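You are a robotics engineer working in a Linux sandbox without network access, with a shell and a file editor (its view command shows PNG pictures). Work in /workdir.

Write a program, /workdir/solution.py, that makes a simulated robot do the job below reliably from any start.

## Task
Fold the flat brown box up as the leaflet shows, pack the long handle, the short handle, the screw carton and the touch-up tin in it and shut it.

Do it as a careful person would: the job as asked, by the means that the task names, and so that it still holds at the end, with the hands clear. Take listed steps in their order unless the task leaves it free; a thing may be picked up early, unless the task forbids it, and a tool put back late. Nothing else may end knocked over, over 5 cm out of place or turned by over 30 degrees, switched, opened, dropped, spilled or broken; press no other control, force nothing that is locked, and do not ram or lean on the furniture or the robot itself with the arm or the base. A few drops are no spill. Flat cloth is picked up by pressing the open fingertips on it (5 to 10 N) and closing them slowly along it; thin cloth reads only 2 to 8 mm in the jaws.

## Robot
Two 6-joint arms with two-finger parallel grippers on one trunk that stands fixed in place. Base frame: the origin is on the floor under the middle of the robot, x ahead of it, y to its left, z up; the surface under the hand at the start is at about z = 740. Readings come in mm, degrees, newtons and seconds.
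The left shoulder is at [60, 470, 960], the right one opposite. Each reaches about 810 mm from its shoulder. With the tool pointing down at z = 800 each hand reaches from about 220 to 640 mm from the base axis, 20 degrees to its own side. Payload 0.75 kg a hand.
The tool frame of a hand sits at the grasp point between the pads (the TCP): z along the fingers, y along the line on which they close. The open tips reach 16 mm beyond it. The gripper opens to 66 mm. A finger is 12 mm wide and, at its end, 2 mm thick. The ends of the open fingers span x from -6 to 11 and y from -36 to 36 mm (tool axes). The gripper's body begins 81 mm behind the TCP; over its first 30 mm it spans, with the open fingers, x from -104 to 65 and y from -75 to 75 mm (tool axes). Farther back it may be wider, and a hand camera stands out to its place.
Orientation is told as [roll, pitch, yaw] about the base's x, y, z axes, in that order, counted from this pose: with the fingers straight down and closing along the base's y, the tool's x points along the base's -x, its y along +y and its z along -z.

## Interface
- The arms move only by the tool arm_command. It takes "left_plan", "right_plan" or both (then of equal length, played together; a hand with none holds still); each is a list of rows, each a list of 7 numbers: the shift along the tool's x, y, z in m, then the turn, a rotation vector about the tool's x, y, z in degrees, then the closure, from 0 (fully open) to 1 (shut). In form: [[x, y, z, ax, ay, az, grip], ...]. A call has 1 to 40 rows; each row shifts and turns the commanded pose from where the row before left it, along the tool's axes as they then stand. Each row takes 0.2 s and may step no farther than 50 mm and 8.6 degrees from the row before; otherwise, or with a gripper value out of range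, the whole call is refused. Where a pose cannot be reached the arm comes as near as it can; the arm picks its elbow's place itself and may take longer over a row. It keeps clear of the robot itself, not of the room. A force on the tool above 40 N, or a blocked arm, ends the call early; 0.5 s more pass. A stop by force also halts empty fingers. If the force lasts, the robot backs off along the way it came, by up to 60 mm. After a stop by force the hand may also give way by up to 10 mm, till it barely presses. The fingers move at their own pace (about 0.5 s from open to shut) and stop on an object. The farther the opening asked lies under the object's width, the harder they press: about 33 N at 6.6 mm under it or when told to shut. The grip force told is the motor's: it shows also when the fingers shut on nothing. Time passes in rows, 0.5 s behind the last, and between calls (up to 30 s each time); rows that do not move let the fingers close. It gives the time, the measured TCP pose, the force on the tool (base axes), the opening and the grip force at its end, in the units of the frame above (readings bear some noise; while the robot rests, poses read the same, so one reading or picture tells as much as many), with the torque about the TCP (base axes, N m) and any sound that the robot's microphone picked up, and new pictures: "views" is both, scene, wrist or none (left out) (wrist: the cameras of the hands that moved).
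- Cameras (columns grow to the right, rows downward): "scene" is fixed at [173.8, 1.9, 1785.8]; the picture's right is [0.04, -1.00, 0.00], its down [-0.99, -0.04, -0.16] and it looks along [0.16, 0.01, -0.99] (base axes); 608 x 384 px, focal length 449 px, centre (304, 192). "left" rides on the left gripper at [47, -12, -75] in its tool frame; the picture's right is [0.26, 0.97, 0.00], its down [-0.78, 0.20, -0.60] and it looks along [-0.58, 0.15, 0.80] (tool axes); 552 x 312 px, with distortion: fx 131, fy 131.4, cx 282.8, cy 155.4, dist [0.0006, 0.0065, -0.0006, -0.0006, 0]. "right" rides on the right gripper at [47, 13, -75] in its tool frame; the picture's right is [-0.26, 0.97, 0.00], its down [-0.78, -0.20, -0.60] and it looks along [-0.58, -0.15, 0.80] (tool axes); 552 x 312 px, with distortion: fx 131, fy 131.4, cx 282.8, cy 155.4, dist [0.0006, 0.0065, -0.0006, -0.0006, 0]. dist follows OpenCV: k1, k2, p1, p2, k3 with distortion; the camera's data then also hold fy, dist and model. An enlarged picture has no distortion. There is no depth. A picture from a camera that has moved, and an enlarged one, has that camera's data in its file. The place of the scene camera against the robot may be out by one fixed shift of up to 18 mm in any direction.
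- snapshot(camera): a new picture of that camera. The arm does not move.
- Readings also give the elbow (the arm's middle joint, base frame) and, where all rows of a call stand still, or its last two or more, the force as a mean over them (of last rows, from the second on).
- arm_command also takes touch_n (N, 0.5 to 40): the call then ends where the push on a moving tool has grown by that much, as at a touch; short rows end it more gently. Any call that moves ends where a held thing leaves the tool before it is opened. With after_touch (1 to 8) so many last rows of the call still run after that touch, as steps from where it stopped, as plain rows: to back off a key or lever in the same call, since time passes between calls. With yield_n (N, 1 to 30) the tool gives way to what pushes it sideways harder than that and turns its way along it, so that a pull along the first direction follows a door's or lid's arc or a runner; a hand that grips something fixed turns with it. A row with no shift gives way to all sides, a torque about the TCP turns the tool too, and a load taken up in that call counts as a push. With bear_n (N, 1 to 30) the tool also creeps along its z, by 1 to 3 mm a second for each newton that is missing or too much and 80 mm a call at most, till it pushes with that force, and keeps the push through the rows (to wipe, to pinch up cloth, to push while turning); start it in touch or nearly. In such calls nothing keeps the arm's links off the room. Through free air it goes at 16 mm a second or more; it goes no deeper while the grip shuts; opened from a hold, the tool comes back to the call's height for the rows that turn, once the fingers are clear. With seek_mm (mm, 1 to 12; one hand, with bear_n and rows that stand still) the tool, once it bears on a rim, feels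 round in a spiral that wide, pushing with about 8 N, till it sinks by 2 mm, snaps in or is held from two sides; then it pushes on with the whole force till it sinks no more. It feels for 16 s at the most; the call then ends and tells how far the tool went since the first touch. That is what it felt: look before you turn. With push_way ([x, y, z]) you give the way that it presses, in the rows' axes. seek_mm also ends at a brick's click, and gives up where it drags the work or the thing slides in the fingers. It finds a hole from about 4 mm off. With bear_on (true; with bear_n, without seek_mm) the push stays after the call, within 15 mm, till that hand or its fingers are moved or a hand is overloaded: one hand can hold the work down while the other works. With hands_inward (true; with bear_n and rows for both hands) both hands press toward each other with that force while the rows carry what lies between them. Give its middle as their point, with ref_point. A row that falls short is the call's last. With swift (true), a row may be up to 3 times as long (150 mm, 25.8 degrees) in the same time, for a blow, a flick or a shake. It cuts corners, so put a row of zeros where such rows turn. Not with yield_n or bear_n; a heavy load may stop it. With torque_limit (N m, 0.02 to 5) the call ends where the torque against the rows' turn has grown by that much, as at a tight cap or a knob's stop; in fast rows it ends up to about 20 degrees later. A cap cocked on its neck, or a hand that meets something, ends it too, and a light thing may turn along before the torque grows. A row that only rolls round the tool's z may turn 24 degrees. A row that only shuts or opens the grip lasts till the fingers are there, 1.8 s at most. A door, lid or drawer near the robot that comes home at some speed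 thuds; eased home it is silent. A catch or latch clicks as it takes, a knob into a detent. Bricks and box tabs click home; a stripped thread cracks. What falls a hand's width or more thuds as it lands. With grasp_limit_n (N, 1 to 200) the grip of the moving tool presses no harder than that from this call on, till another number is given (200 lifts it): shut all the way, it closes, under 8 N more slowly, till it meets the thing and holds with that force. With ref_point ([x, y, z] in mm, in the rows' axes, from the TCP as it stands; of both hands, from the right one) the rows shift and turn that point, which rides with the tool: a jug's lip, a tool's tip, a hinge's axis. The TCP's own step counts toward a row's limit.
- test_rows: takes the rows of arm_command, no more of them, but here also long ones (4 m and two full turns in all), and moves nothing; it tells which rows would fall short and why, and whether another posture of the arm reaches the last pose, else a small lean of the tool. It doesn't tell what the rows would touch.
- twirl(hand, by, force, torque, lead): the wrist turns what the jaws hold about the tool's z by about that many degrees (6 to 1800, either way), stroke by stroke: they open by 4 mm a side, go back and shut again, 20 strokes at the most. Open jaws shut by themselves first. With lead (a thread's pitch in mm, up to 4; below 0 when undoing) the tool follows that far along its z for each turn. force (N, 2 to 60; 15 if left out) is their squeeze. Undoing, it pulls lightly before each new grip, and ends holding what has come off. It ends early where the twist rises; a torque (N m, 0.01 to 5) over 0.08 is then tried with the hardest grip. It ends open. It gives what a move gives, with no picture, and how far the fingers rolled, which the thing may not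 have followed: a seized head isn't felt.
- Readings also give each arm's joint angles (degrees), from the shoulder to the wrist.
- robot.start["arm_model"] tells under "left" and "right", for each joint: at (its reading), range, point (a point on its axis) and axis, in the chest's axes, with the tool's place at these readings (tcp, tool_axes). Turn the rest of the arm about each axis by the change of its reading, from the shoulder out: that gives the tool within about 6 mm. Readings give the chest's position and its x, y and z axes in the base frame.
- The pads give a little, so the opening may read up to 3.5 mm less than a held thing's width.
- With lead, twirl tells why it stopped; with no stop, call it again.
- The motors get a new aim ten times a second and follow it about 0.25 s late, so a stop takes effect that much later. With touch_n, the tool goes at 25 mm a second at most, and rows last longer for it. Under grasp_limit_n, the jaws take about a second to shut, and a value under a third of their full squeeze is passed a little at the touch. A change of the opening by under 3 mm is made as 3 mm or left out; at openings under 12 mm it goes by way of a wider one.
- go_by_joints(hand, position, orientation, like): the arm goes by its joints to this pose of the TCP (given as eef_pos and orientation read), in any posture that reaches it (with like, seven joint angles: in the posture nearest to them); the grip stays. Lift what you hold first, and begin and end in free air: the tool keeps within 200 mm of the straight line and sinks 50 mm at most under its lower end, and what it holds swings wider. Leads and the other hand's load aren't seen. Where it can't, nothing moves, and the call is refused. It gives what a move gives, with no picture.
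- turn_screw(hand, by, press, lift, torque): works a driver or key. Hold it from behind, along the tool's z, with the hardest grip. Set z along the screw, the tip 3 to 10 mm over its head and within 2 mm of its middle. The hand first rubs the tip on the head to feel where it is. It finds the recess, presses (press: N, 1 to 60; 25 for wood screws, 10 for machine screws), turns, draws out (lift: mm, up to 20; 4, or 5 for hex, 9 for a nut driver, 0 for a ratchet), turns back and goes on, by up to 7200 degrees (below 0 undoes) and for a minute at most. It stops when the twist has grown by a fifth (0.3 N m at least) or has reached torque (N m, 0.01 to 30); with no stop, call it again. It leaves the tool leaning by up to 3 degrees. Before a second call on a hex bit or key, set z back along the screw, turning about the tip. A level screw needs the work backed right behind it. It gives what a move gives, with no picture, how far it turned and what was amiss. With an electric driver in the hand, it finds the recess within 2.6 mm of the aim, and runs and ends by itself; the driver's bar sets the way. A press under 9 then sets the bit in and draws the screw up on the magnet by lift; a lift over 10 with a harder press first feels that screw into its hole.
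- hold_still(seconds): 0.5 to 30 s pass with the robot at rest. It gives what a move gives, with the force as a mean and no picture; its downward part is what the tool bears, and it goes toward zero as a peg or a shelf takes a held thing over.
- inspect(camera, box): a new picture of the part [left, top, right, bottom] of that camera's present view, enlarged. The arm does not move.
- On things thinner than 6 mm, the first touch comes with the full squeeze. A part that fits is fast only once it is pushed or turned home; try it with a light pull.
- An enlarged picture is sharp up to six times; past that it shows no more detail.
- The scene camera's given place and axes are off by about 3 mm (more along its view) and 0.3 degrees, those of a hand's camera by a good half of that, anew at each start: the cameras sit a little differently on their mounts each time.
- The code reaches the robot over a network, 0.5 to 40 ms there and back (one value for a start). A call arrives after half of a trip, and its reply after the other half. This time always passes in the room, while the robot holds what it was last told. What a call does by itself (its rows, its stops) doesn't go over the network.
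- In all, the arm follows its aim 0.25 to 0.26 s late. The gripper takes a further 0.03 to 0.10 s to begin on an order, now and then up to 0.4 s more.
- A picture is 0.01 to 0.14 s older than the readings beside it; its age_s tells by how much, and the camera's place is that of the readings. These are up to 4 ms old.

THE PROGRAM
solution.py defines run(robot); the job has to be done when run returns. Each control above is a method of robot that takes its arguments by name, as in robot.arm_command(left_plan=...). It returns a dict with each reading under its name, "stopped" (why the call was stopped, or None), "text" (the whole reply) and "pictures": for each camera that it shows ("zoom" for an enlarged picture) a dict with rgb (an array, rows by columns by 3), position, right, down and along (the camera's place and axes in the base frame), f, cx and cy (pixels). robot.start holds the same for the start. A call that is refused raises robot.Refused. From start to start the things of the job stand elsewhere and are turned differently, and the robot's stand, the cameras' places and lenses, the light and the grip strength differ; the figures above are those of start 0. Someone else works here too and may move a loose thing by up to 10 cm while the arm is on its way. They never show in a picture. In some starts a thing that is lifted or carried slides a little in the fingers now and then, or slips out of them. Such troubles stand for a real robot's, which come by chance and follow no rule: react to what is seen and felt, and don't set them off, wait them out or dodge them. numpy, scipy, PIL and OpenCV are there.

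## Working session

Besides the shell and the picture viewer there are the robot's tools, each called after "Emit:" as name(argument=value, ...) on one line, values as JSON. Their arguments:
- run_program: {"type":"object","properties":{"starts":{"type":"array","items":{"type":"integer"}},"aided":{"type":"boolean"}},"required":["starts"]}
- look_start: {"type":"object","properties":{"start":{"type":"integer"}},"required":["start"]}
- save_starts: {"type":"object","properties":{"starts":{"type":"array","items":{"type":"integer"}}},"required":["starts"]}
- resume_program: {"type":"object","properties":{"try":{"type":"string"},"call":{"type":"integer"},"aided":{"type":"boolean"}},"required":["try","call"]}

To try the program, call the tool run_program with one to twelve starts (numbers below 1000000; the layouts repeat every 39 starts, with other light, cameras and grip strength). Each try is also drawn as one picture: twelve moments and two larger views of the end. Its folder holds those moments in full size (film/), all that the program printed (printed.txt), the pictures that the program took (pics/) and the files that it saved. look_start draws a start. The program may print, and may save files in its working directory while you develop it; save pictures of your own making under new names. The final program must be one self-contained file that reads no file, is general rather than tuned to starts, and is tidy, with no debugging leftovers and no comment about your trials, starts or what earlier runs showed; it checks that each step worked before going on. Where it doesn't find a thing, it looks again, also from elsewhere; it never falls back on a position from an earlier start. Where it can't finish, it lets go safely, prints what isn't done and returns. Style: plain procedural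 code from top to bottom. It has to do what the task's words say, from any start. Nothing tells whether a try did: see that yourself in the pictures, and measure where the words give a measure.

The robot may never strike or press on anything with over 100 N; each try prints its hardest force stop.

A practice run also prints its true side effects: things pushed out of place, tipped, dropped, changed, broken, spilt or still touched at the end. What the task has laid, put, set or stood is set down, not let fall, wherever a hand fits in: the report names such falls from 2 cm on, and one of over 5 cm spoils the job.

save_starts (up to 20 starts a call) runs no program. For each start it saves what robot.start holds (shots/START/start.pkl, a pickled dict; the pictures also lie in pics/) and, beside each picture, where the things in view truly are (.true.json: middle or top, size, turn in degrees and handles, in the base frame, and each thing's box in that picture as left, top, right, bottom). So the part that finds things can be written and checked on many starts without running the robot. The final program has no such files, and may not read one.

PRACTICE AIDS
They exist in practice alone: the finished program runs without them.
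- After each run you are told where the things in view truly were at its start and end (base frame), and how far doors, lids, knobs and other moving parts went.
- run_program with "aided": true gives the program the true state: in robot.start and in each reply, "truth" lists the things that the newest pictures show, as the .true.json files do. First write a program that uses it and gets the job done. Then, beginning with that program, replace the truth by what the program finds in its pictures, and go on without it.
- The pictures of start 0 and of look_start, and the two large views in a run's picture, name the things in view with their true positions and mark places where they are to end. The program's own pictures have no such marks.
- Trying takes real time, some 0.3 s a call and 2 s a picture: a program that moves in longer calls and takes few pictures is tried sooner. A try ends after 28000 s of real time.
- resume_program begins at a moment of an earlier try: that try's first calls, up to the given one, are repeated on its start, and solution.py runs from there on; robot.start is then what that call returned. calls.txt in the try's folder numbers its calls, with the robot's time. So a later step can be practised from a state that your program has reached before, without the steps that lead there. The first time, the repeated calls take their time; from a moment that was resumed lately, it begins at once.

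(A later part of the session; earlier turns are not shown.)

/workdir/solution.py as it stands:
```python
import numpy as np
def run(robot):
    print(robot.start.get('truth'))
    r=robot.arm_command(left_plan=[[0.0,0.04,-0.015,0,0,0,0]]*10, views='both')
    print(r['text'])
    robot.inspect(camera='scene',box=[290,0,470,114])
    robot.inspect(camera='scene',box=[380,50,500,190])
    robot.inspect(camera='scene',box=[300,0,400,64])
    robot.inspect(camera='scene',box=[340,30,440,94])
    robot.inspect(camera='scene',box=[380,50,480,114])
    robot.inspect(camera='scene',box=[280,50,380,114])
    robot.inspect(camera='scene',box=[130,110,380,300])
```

View /tmp/a.png

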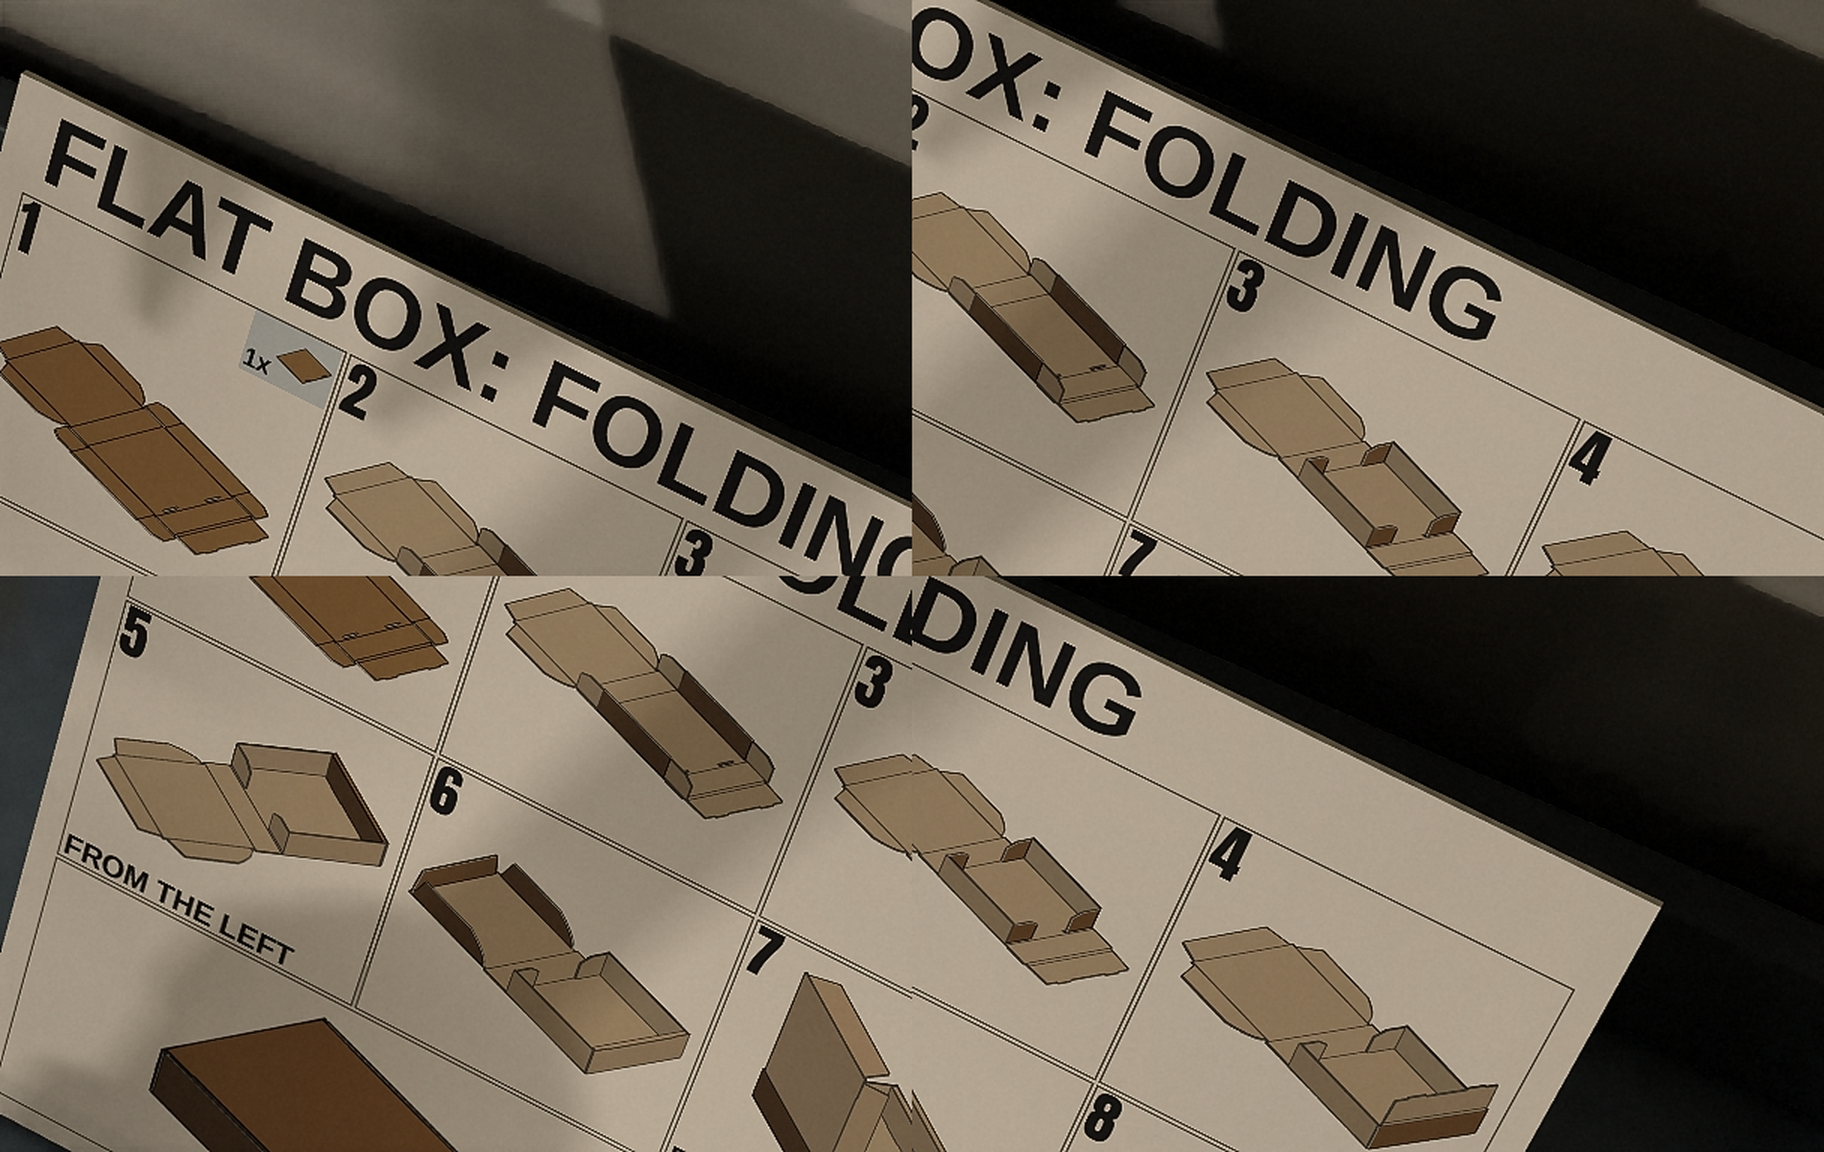

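View /tmp/b.png

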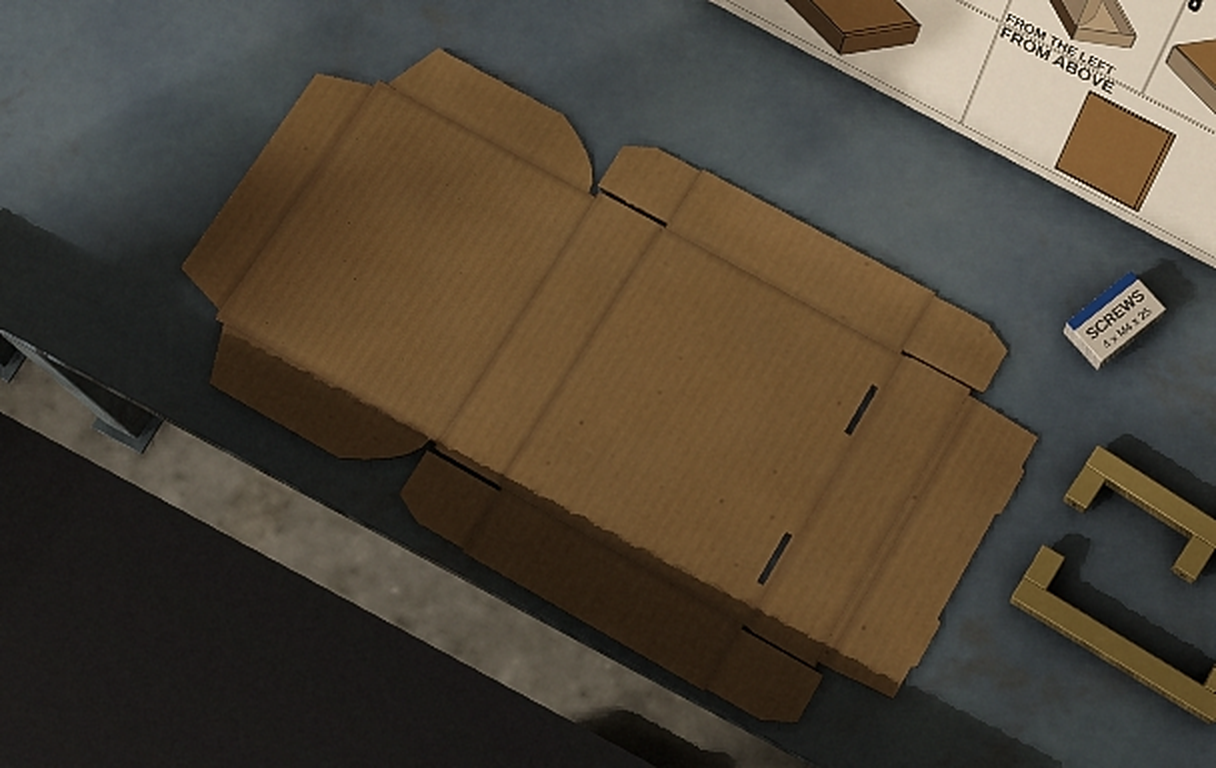

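```bash
mkdir -p /workdir/dev; cd /workdir; cat > dev/lib0.py <<'E'
import numpy as np, pickle, cv2
from scipy.spatial.transform import Rotation as Rot
R0=np.diag([-1.,1.,-1.])
def ori(rpy): return Rot.from_euler('xyz',rpy,degrees=True).as_matrix()@R0
def rpy(R): return Rot.from_matrix(R@R0).as_euler('xyz',degrees=True)
def rv(v): return Rot.from_rotvec(v,degrees=True).as_matrix()
def vec(R): return Rot.from_matrix(R).as_rotvec(degrees=True)
LOG=[]
S={}
def note(r,tag=''):
    S['r']=r
    LOG.append((tag,r,{h:S.get(h) for h in ('left','right')}))
    return r
def meas(h):
    r=S['r']; return np.array(r[h+'_eef_pos']),ori(r[h+'_orientation'])
def init(robot):
    S['robot']=robot
    note(robot.start,'start')
    for h in ('left','right'):
        S[h]=meas(h); S[h+'g']=0.0
def rows_to(p0,Ra,p1,Rb,g,step=30,turn=7):
    w=vec(Ra.T@Rb)
    n=max(1,int(np.ceil(max(np.linalg.norm(p1-p0)/step,np.linalg.norm(w)/turn))))
    rows=[];R=Ra
    for i in range(n):
        rows.append(list(R.T@(p1-p0)/n/1000)+list(w/n)+[g]); R=R@rv(w/n)
    return rows
def move(h,p,R=None,g=None,step=30,turn=7,tag='',**kw):
    p0,Ra=S[h]; p=np.array(p,float)
    if R is None: R=Ra
    if g is None: g=S[h+'g']
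    rows=rows_to(p0,Ra,p,R,g,step,turn)
    S[h]=(p,R); S[h+'g']=g
    for i in range(0,len(rows),40):
        r=note(S['robot'].arm_command(**{h+'_plan':[[float(x) for x in row] for row in rows[i:i+40]]},**kw),tag)
    pm,Rm=meas(h)
    print(f"{tag:10s} {h} t={r['clock']} cmd {p.round(1)} err {(pm-p).round(1)} rot {vec(Rm@R.T).round(1)} F {r[h+'_ft_force']} gap {r[h+'_finger_gap']} stop {r['stopped']}")
    return r
def zoom_at(cam,pic,P,half):
    d=np.array(P)-pic['position']; z=d@pic['along']
    u=pic['cx']+pic['f']*(d@pic['right'])/z; v=pic['cy']+pic['f']*(d@pic['down'])/z
    H,W=pic['rgb'].shape[:2]
    hw=half*pic['f']/z*W/H; hh=half*pic['f']/z
    b=[max(0,u-hw),max(0,v-hh),min(W,u+hw),min(H,v+hh)]
    r=S['robot'].inspect(camera=cam,box=[int(round(x)) for x in b])
    LOG.append(('zoom',r,None))
    return r['pictures']['zoom']
def dump():
    pickle.dump(LOG,open('log.pkl','wb'))
E
cat > dev/e1.py <<'E'
def run(robot):
    init(robot)
    sc=robot.start['pictures']['scene']
    L='left';Rr='right'
    move(L,[290,430,1080],ori([0,0,0]),tag='away')
    move(Rr,[400,-430,1080],ori([0,0,0]),tag='away')
    for i in range(3): move(L,[290,430,1080],tag='still')
    for i in range(4): move(L,[290+2*(i+1),430,1080],tag='x+2')
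    for i in range(4): move(L,[298-2*(i+1),430,1080],tag='x-2')
    for i in range(4): move(L,[290,430,1080+2*(i+1)],tag='z+2')
    for i in range(4): move(L,[290,430,1088-2*(i+1)],tag='z-2')
    c=np.array([433,96,743.]); 
    for dv in (-130,0,130,280):
        for du in (-80,80):
            zoom_at('scene',sc,c+[du,dv,0],85)
    zoom_at('scene',sc,[720,130,860],130)
    r=move(L,[400,100,1000],ori([-90,0,0]),tag='horiz',views='both'); print(r['text'])
    zoom_at('scene',sc,[400,160,1000],110)
    zoom_at('scene',sc,[400,120,1000],60)
    r=move(L,[400,100,1000],ori([-90,0,0])@rv([0,0,90]),tag='horiz',views='both')
    zoom_at('scene',sc,[400,160,1000],110)
    zoom_at('scene',sc,[400,120,1000],60)
    r=move(L,[400,100,1000],g=1,tag='horiz',views='both')
    zoom_at('scene',sc,[400,120,1000],60)
    r=move(L,[400,100,1000],ori([-90,0,0])@rv([0,0,-90]),tag='horiz',views='both')
    zoom_at('scene',sc,[400,160,1000],110)
    zoom_at('scene',sc,[400,120,1000],60)
    dump()
E
cat dev/lib0.py dev/e1.py > solution.py
```

```text
(no output)
```

Emit:
run_program(starts=[21], aided=true)

```text
start 21: the program ran to its end; ended at 32 s after 41 calls; force stops 0; side effects: none; picture: runs/004_start21/film.png
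truly, at the start (base frame, mm): flat brown box middle [433.0, 96.0, 741.0], turned -2.0 degrees; long handle middle [468.0, -127.0, 748.0], turned 0.0 degrees; flat brown box inside top [433.0, 98.0, 743.0], turned -2.0 degrees; short handle middle [387.0, -237.0, 748.0], turned 69.0 degrees; screw carton middle [608.0, -85.0, 750.0], turned -164.0 degrees; touch-up tin middle [466.0, -256.0, 751.0], turned -13.0 degrees; flat brown box left side middle [308.0, 101.0, 741.0], turned to 0.0 degrees (shut 90.0, open 0.0); flat brown box left back ear middle [312.0, 216.0, 741.0], turned to 0.0 degrees (shut 90.0, open 0.0); flat brown box inner wall middle [427.0, -74.0, 741.0], turned to 0.0 degrees (shut 90.0, open 0.0); flat brown box back wall middle [438.0, 211.0, 741.0], turned to -0.0 degrees (shut 90.0, open 0.0); flat brown box left front ear middle [303.0, -17.0, 741.0], turned to -0.0 degrees (shut 90.0, open 0.0); flat brown box wall top middle [428.0, -47.0, 741.0], turned to -0.0 degrees (shut 90.0, open 0.0); flat brown box front wall middle [429.0, -20.0, 741.0], turned to -0.0 degrees (shut 90.0, open 0.0); flat brown box left lid wing middle [326.0, 330.0, 741.0], turned to 0.0 degrees (shut 90.0, open 0.0); flat brown box right side middle [559.0, 91.0, 741.0], turned to 0.0 degrees (shut 90.0, open 0.0); flat brown box lid middle [442.0, 322.0, 741.0], turned to 0.0 degrees (shut 90.0, open 0.0)
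truly, at the end (base frame, mm): flat brown box middle [433.0, 96.0, 741.0], turned -2.0 degrees; long handle middle [468.0, -127.0, 748.0], turned 0.0 degrees; flat brown box inside top [433.0, 98.0, 743.0], turned -2.0 degrees; short handle middle [387.0, -237.0, 748.0], turned 69.0 degrees; screw carton middle [608.0, -85.0, 750.0], turned -164.0 degrees; touch-up tin middle [466.0, -256.0, 751.0], turned -13.0 degrees; flat brown box left side middle [308.0, 101.0, 741.0], turned to 0.0 degrees (shut 90.0, open 0.0); flat brown box front wall middle [429.0, -20.0, 741.0], turned to -0.0 degrees (shut 90.0, open 0.0); flat brown box back wall middle [438.0, 211.0, 741.0], turned to -0.0 degrees (shut 90.0, open 0.0); flat brown box left back ear middle [312.0, 216.0, 741.0], turned to 0.0 degrees (shut 90.0, open 0.0); flat brown box left front ear middle [303.0, -17.0, 741.0], turned to -0.0 degrees (shut 90.0, open 0.0); flat brown box wall top middle [428.0, -47.0, 741.0], turned to -0.0 degrees (shut 90.0, open 0.0); flat brown box right side middle [559.0, 91.0, 741.0], turned to 0.0 degrees (shut 90.0, open 0.0); flat brown box inner wall middle [427.0, -74.0, 741.0], turned to 0.0 degrees (shut 90.0, open 0.0); flat brown box right back ear middle [563.0, 206.0, 741.0], turned to 0.0 degrees (shut 90.0, open 0.0); flat brown box right front ear middle [554.0, -26.0, 741.0], turned to -0.0 degrees (shut 90.0, open 0.0)
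truly, parts that move: flat brown box left side turns from 90 (shut) to 0 (open) degrees: 0 at the start, 0 to 0 on the way, 0 at the end; flat brown box left back ear turns from 90 (shut) to 0 (open) degrees: 0 at the start, 0 to 0 on the way, 0 at the end; flat brown box inner wall turns from 90 (shut) to 0 (open) degrees: 0 at the start, 0 to 0 on the way, 0 at the end; flat brown box back wall turns from 90 (shut) to 0 (open) degrees: -0 at the start, -0 to -0 on the way, -0 at the end; flat brown box left front ear turns from 90 (shut) to 0 (open) degrees: -0 at the start, -0 to -0 on the way, -0 at the end; flat brown box wall top turns from 90 (shut) to 0 (open) degrees: -0 at the start, -0 to -0 on the way, -0 at the end; flat brown box front wall turns from 90 (shut) to 0 (open) degrees: -0 at the start, -0 to -0 on the way, -0 at the end; flat brown box left lid wing turns from 90 (shut) to 0 (open) degrees: 0 at the start, 0 to 0 on the way, 0 at the end
t=12.2 cmd [ 292.  430. 1080.] err [ 1.   1.6 -0.5] rot [-0.7  0.1  0. ] F [5.5, -0.2, 2.2] gap 66.0 stop None
x-2        left t=12.9 cmd [ 290.  430. 1080.] err [ 2.3  1.4 -0.8] rot [-0.7  0.1  0. ] F [6.5, -0.1, 4.6] gap 66.0 stop None
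z+2        left t=13.6 cmd [ 290.  430. 1082.] err [ 1.4  1.7 -2.9] rot [-0.7  0.3  0. ] F [4.3, -0.8, -0.7] gap 66.0 stop None
z+2        left t=14.3 cmd [ 290.  430. 1084.] err [ 0.3  1.5 -4.8] rot [-0.6  0.6  0. ] F [0.9, 0.7, -4.3] gap 66.0 stop None
z+2        left t=15.1 cmd [ 290.  430. 1086.] err [-0.7  1.6 -5.4] rot [-0.6  0.8  0. ] F [0.1, 1.0, -6.1] gap 66.0 stop None
z+2        left t=15.9 cmd [ 290.  430. 1088.] err [-0.7  1.3 -5.8] rot [-0.6  0.8  0. ] F [-0.9, 0.2, -5.7] gap 66.0 stop None
z-2        left t=16.6 cmd [ 290.  430. 1086.] err [-0.7  1.4 -3.4] rot [-0.6  0.8  0. ] F [2.6, -0.8, -1.6] gap 66.0 stop None
z-2        left t=17.4 cmd [ 290.  430. 1084.] err [-0.3  1.3 -1.4] rot [-0.6  0.6  0. ] F [4.6, -0.9, 3.2] gap 66.0 stop None
z-2        left t=18.1 cmd [ 290.  430. 1082.] err [ 0.5  1.3 -0.4] rot [-0.7  0.4  0. ] F [6.3, -0.5, 4.9] gap 66.0 stop None
z-2        left t=18.8 cmd [ 290.  430. 1080.] err [0.9 1.1 0.1] rot [-0.7  0.3  0. ] F [6.8, 0.6, 4.6] gap 66.0 stop None
horiz      left t=22.2 cmd [ 400.  100. 1000.] err [-1.6  3.2  1.9] rot [ 0.5 -0.1  0.1] F [-7.4, 3.7, 1.8] gap 66.0 stop None
clock: 22.2
left_eef_pos: [398.4, 103.2, 1001.9]
left_orientation: [-89.5, -0.1, 0.1]
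left_ft_force: [-7.4, 3.7, 1.8]
left_torque: [0.21, -0.03, 0.08]
left_finger_gap: 66.0
left_grasp_force: 0.1
left_joint angles: [26.3, 21.7, 0.0, 113.6, 109.0, 71.4, -48.4]
left_elbow: [208.8, 396.1, 1216.9]
right_eef_pos: [400.9, -430.6, 1075.6]
right_orientation: [0.5, 1.1, -0.1]
right_ft_force: [3.1, 0.0, -0.1]
right_torque: [0.05, 0.0, -0.01]
right_finger_gap: 66.0
right_grasp_force: 0.0
right_joint angles: [6.2, -2.4, 0.0, 89.9, 0.7, 93.5, 6.3]
right_elbow: [106.8, -465.0, 1262.0]
left joints allow a turn about the tool's z of: [120.0, -220.0]
chest position: [-0.1, -0.0, 959.8]
chest axes: [[1.0, 0.0, 0.0], [0.0, 1.0, 0.0], [0.0, 0.0, 1.0]]
horiz      left t=25.4 cmd [ 400.  100. 1000.] err [-0.4  1.3  3.4] rot [-0.2  0.3  0.2] F [-4.9, 1.6, 2.0] gap 66.0 stop None
horiz      left t=26.6 cmd [ 400.  100. 1000.] err [-0.3  1.2  3.5] rot [-0.2  0.2  0.2] F [-2.9, 1.3, 1.1] gap 0.0 stop None
horiz      left t=32.4 cmd [ 400.  100. 1000.] err [-0.5  0.7  3.8] rot [-0.2 -0.6 -0. ] F [-1.7, 2.1, 1.2] gap 0.0 stop None
```

```bash
cd /workdir; head -14 runs/004_start21/printed.txt; ls runs/004_start21 runs/004_start21/pics | tr '\n' ' '; cat > dev/mont.py <<'E'
import sys
from PIL import Image, ImageDraw
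def mont(files,out,cols=3,scale=1.0):
    ims=[Image.open(f).convert('RGB') for f in files]
    w=int(max(i.width for i in ims)*scale);h=int(max(i.height for i in ims)*scale)
    M=Image.new('RGB',(w*cols,h*((len(ims)+cols-1)//cols)))
    for k,i in enumerate(ims):
        i=i.resize((int(i.width*scale),int(i.height*scale)),Image.LANCZOS)
        ImageDraw.Draw(i).text((3,3),files[k].split('/')[-1][:-4],fill=(255,255,0))
        M.paste(i,(w*(k%cols),h*(k//cols)))
    M.save(out)
if __name__=='__main__':
    mont(sys.argv[4:],sys.argv[1],int(sys.argv[2]),float(sys.argv[3]))
E
cd runs/004_start21/pics; python3 /workdir/dev/mont.py /tmp/a.png 3 1 $(ls *zoom.png | tail -8) $(ls *left.png | tail -1)
```

```text
away       left t=2.8 cmd [ 290.  430. 1080.] err [ 2.6 -0.3 -0.5] rot [-0.6  0.  -0.1] F [6.6, -1.8, 3.8] gap 66.0 stop None
away       right t=4.9 cmd [ 400. -430. 1080.] err [ 0.7  1.3 -9.2] rot [ 0.4  1.7 -0. ] F [2.0, 1.1, -3.3] gap 66.0 stop None
still      left t=5.6 cmd [ 290.  430. 1080.] err [ 1.7  1.  -0.9] rot [-0.7  0.1  0. ] F [5.7, -2.3, 2.0] gap 66.0 stop None
still      left t=6.3 cmd [ 290.  430. 1080.] err [ 1.6  1.1 -1. ] rot [-0.7  0.1  0. ] F [6.7, -2.1, 2.5] gap 66.0 stop None
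still      left t=7.1 cmd [ 290.  430. 1080.] err [ 1.4  1.1 -1. ] rot [-0.7  0.1  0. ] F [5.8, -2.1, 1.3] gap 66.0 stop None
x+2        left t=7.8 cmd [ 292.  430. 1080.] err [-0.6  1.1 -1.1] rot [-0.7  0.1  0. ] F [2.9, 0.6, 0.1] gap 66.0 stop None
x+2        left t=8.5 cmd [ 294.  430. 1080.] err [-2.6  1.1 -1.1] rot [-0.7  0.1  0. ] F [-1.5, -0.3, -4.0] gap 66.0 stop None
x+2        left t=9.2 cmd [ 296.  430. 1080.] err [-4.4  1.1 -0.8] rot [-0.7  0.1  0. ] F [-5.5, 0.3, -4.8] gap 66.0 stop None
x+2        left t=10.0 cmd [ 298.  430. 1080.] err [-5.2  1.6 -0.8] rot [-0.7  0.1 -0.1] F [-6.1, -0.8, -4.5] gap 66.0 stop None
x-2        left t=10.7 cmd [ 296.  430. 1080.] err [-3.   1.6 -0.6] rot [-0.7  0.1 -0.1] F [-1.7, -0.5, -1.8] gap 66.0 stop None
x-2        left t=11.4 cmd [ 294.  430. 1080.] err [-0.9  1.6 -0.5] rot [-0.7  0.1  0. ] F [1.0, -1.0, -0.2] gap 66.0 stop None
x-2        left t=12.2 cmd [ 292.  430. 1080.] err [ 1.   1.6 -0.5] rot [-0.7  0.1  0. ] F [5.5, -0.2, 2.2] gap 66.0 stop None
x-2        left t=12.9 cmd [ 290.  430. 1080.] err [ 2.3  1.4 -0.8] rot [-0.7  0.1  0. ] F [6.5, -0.1, 4.6] gap 66.0 stop None
z+2        left t=13.6 cmd [ 290.  430. 1082.] err [ 1.4  1.7 -2.9] rot [-0.7  0.3  0. ] F [4.3, -0.8, -0.7] gap 66.0 stop None
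runs/004_start21: calls.txt film film.png log.pkl pics printed.txt solution.py  runs/004_start21/pics: 000_left.json 000_left.png 000_right.json 000_right.png 000_scene.json 000_scene.png 025_zoom.json 025_zoom.png 026_zoom.json 026_zoom.png 027_zoom.json 027_zoom.png 028_zoom.json 028_zoom.png 029_zoom.json 029_zoom.png 030_zoom.json 030_zoom.png 031_zoom.json 031_zoom.png 032_zoom.json 032_zoom.png 033_zoom.json 033_zoom.png 034_left.json 034_left.png 034_scene.json 034_scene.png 035_zoom.json 035_zoom.png 036_zoom.json 036_zoom.png 037_left.json 037_left.png 037_scene.json 037_scene.png 038_zoom.json 038_zoom.png 039_zoom.json 039_zoom.png 040_left.json 040_left.png 040_scene.json 040_scene.png 041_zoom.json 041_zoom.png 042_left.json 042_left.png 042_scene.json 042_scene.png 043_zoom.json 043_zoom.png 044_zoom.json 044_zoom.png 
```

View /tmp/a.png

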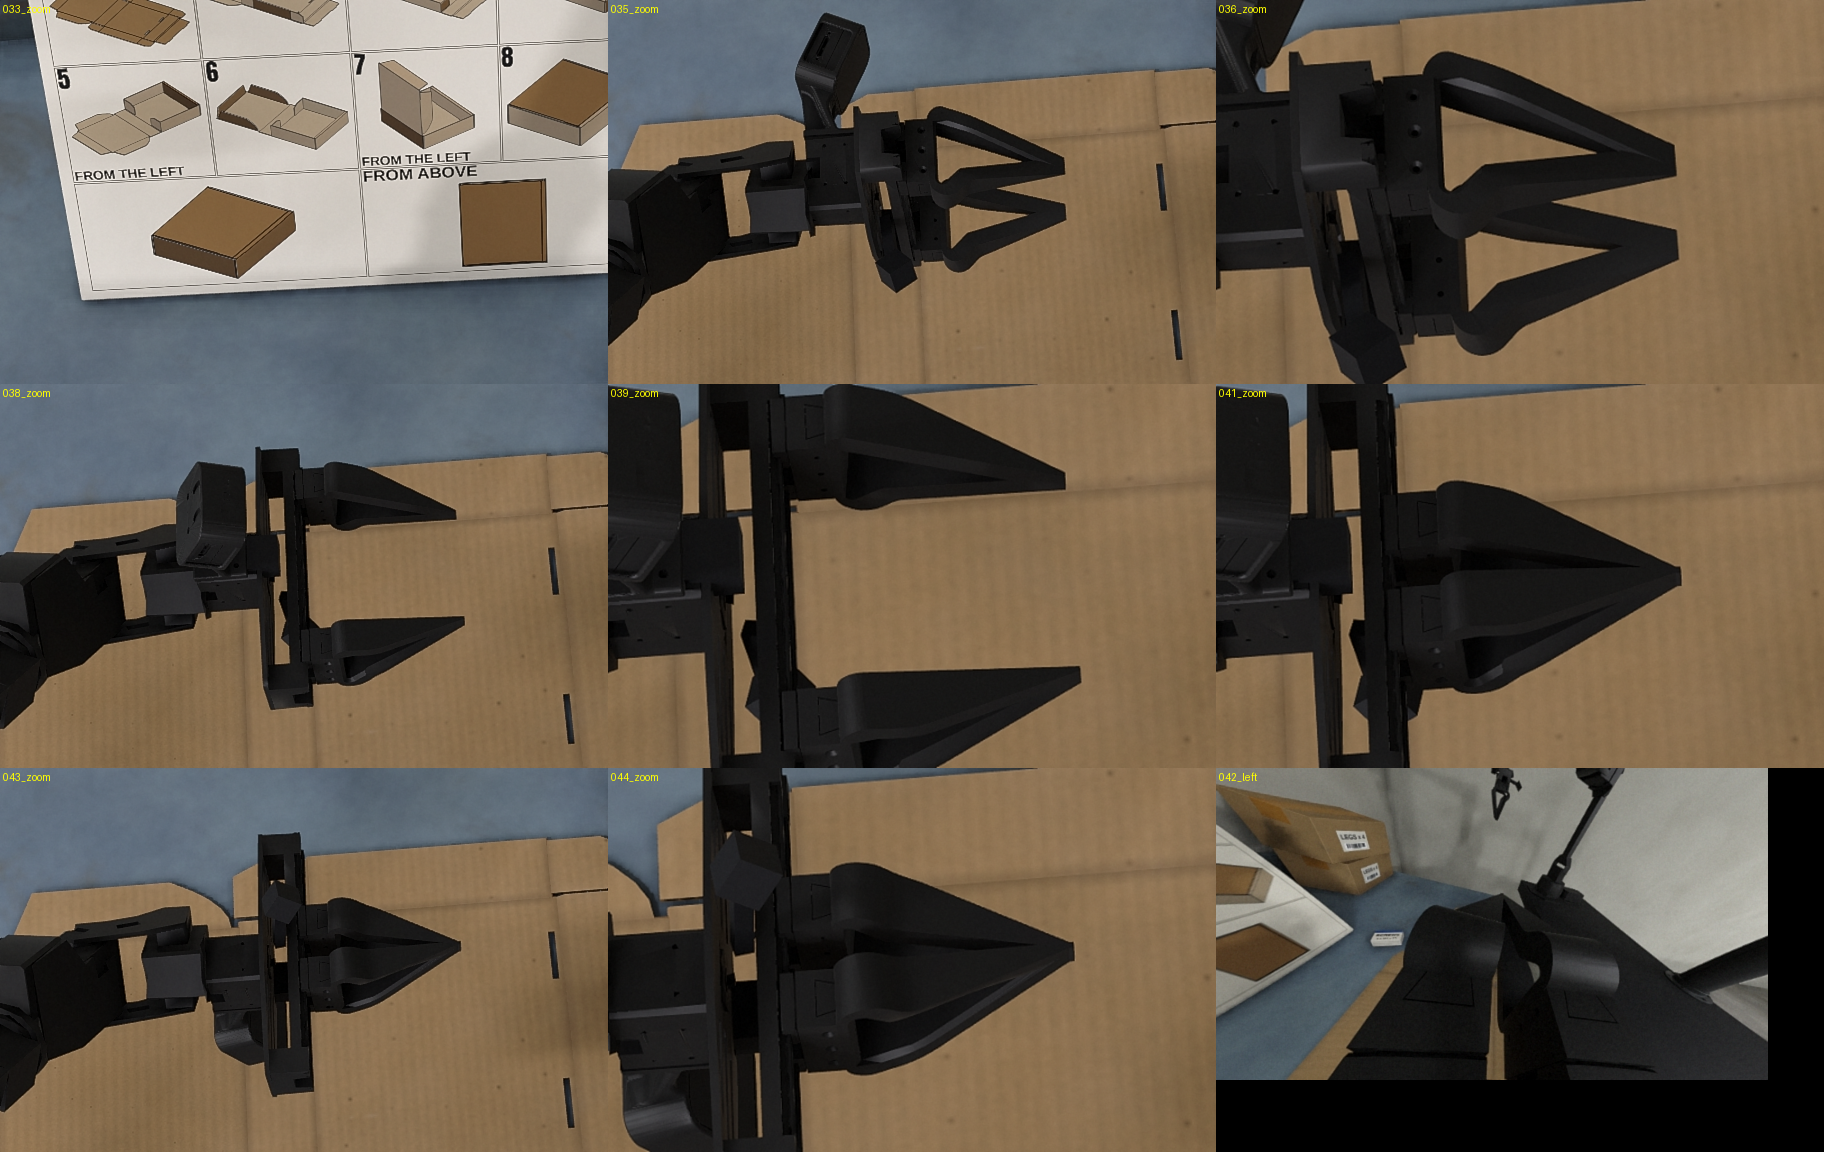

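```bash
cd /workdir; cat > dev/rect.py <<'E'
import pickle,numpy as np,cv2,sys
LOG=pickle.load(open('runs/004_start21/log.pkl','rb'))
parts={}
for tag,r,_ in LOG:
    for t in r.get('truth',[]) or []:
        parts.setdefault(t['name'],t)
for k,t in parts.items(): print({a:b for a,b in t.items() if a not in('box','shut_open','moves')})
Z=[r['pictures']['zoom'] for tag,r,_ in LOG if tag=='zoom'][:8]
c=np.array([433,96,742.6]);yaw=np.radians(-2.3)
s=3
us=np.arange(-175,175,1/s);vs=np.arange(-220,380,1/s)
V,U=np.meshgrid(vs,us)
P=c+U[...,None]*np.array([np.cos(yaw),np.sin(yaw),0])+V[...,None]*np.array([-np.sin(yaw),np.cos(yaw),0])
acc=np.zeros(U.shape+(3,));w=np.zeros(U.shape)
for p in Z:
    d=P-p['position'];z=d@p['along']
    x=(p['cx']+p['f']*(d@p['right'])/z-.5).astype(np.float32);y=(p['cy']+p['f']*(d@p['down'])/z-.5).astype(np.float32)
    im=cv2.remap(p['rgb'],x,y,cv2.INTER_CUBIC)
    m=np.clip(np.minimum(np.minimum(x,607-x),np.minimum(y,383-y)),0,40)
    acc+=im*m[...,None];w+=m
im=(acc/np.maximum(w,1e-6)[...,None]).astype(np.uint8)
np.save('/tmp/rect.npy',im)
cv2.imwrite('/tmp/a.png',im[...,::-1])
E
python3 dev/rect.py
```

```text
{'name': 'flat brown box', 'centre': [433.0, 96.0, 741.0], 'size': [203.0, 183.0, 3.0], 'yaw': -2.0, 'tilt': 0, 'foot_top_z': [740.0, 743.0]}
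{'name': 'long handle', 'centre': [468.0, -127.0, 748.0], 'size': [144.0, 40.0, 16.0], 'yaw': 0.0, 'tilt': 0, 'foot_top_z': [740.0, 756.0]}
{'name': 'flat brown box inside', 'top': [433.0, 98.0, 743.0], 'size': [176.0, 146.0], 'yaw': -2.0}
{'name': 'short handle', 'centre': [387.0, -237.0, 748.0], 'size': [96.0, 40.0, 16.0], 'yaw': 69.0, 'tilt': 0, 'foot_top_z': [740.0, 756.0]}
{'name': 'screw carton', 'centre': [608.0, -85.0, 750.0], 'size': [56.0, 34.0, 20.0], 'yaw': -164.0, 'tilt': 0, 'foot_top_z': [740.0, 760.0]}
{'name': 'touch-up tin', 'centre': [466.0, -256.0, 751.0], 'size': [36.0, 36.0, 22.0], 'yaw': -13.0, 'tilt': 0, 'foot_top_z': [740.0, 762.0]}
{'name': 'flat brown box left side', 'centre': [308.0, 101.0, 741.0], 'axis': [0.04, 1.0, 0.0], 'pivot': [332.0, 100.0, 741.0], 'now': 0.0}
{'name': 'flat brown box left back ear', 'centre': [312.0, 216.0, 741.0], 'handles': [[323.0, 236.0, 741.0]], 'axis': [1.0, -0.04, 0.0], 'pivot': [310.0, 189.0, 741.0], 'now': 0.0}
{'name': 'flat brown box inner wall', 'centre': [427.0, -74.0, 741.0], 'handles': [[426.0, -90.0, 741.0]], 'axis': [-1.0, 0.04, 0.0], 'pivot': [428.0, -50.0, 741.0], 'now': 0.0}
{'name': 'flat brown box back wall', 'centre': [438.0, 211.0, 741.0], 'axis': [1.0, -0.04, 0.0], 'pivot': [437.0, 187.0, 741.0], 'now': -0.0}
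{'name': 'flat brown box left front ear', 'centre': [303.0, -17.0, 741.0], 'handles': [[312.0, -40.0, 741.0]], 'axis': [-1.0, 0.04, 0.0], 'pivot': [304.0, 13.0, 741.0], 'now': -0.0}
{'name': 'flat brown box wall top', 'centre': [428.0, -47.0, 741.0], 'axis': [-1.0, 0.04, 0.0], 'pivot': [428.0, -44.0, 741.0], 'now': -0.0}
{'name': 'flat brown box front wall', 'centre': [429.0, -20.0, 741.0], 'axis': [-1.0, 0.04, 0.0], 'pivot': [430.0, 4.0, 741.0], 'now': -0.0}
{'name': 'flat brown box left lid wing', 'centre': [326.0, 330.0, 741.0], 'handles': [[314.0, 341.0, 741.0]], 'axis': [0.04, 1.0, 0.0], 'pivot': [345.0, 326.0, 741.0], 'now': 0.0}
{'name': 'flat brown box right side', 'centre': [559.0, 91.0, 741.0], 'axis': [-0.04, -1.0, 0.0], 'pivot': [535.0, 92.0, 741.0], 'now': 0.0}
{'name': 'flat brown box lid', 'centre': [442.0, 322.0, 741.0], 'axis': [1.0, -0.04, 0.0], 'pivot': [439.0, 235.0, 741.0], 'now': 0.0}
{'name': 'flat brown box lid flap', 'centre': [446.0, 428.0, 741.0], 'handles': [[447.0, 440.0, 741.0]], 'axis': [1.0, -0.04, 0.0], 'pivot': [445.0, 408.0, 741.0], 'now': 0.0}
{'name': 'flat brown box right front ear', 'centre': [554.0, -26.0, 741.0], 'handles': [[549.0, -49.0, 741.0]], 'axis': [-1.0, 0.04, 0.0], 'pivot': [556.0, 3.0, 741.0], 'now': -0.0}
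{'name': 'flat brown box right lid wing', 'centre': [558.0, 321.0, 741.0], 'handles': [[571.0, 331.0, 741.0]], 'axis': [-0.04, -1.0, 0.0], 'pivot': [539.0, 318.0, 741.0], 'now': 0.0}
{'name': 'flat brown box right back ear', 'centre': [563.0, 206.0, 741.0], 'handles': [[560.0, 227.0, 741.0]], 'axis': [1.0, -0.04, 0.0], 'pivot': [563.0, 179.0, 741.0], 'now': 0.0}
```

View /tmp/a.png

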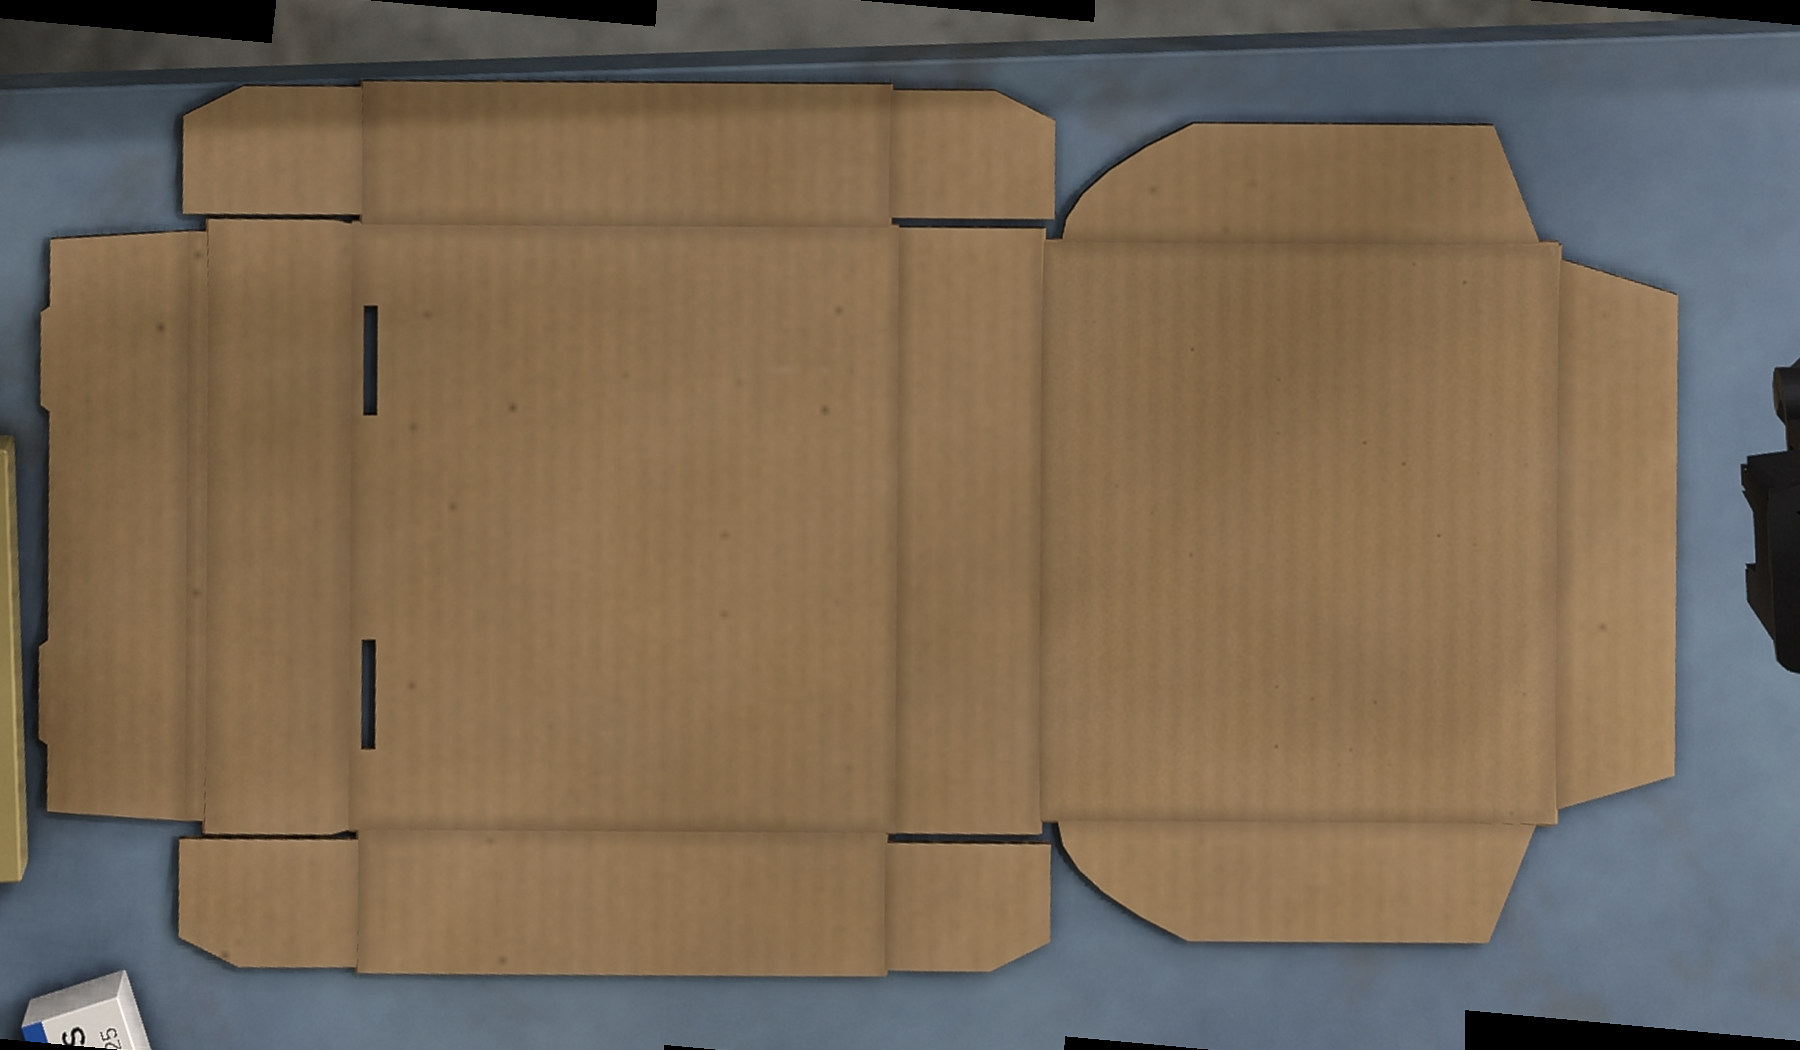

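```bash
cd /workdir; cat > dev/e2.py <<'E'
def run(robot):
    init(robot)
    rng=np.random.default_rng(1)
    move('right',[380,-380,1000],ori([0,0,0]),tag='away')
    for h,s in (('left',1),('right',-1)):
        for i in range(26):
            if h=='left': p=np.array([rng.uniform(300,480),rng.uniform(-40,250),rng.uniform(800,880)])
            else: p=np.array([rng.uniform(300,440),rng.uniform(-100,40),rng.uniform(810,880)])
            yaw=-s*rng.uniform(-30,120) if h=='left' else rng.uniform(0,130)
            tilt=rv([rng.uniform(-30,30),rng.uniform(-30,30),0]) if i%3 else np.eye(3)
            R=rv([0,0,yaw])@tilt@R0
            move(h,p,R,tag='cal',views='wrist')
            if i%5==0:
                move(h,p+[0,0,20],R,tag='up'); move(h,p,R,tag='cal',views='wrist')
                move(h,p+[0,15,0],R@rv([0,0,10]),tag='up'); move(h,p,R,tag='cal',views='wrist')
        move(h,S[h][0]*[1,1,0]+[0,0,950],tag='away')
        move(h,[330,s*400,1000],ori([0,0,0]),tag='away')
    dump()
E
cat dev/lib0.py dev/e2.py > solution.py
```

```text
(no output)
```

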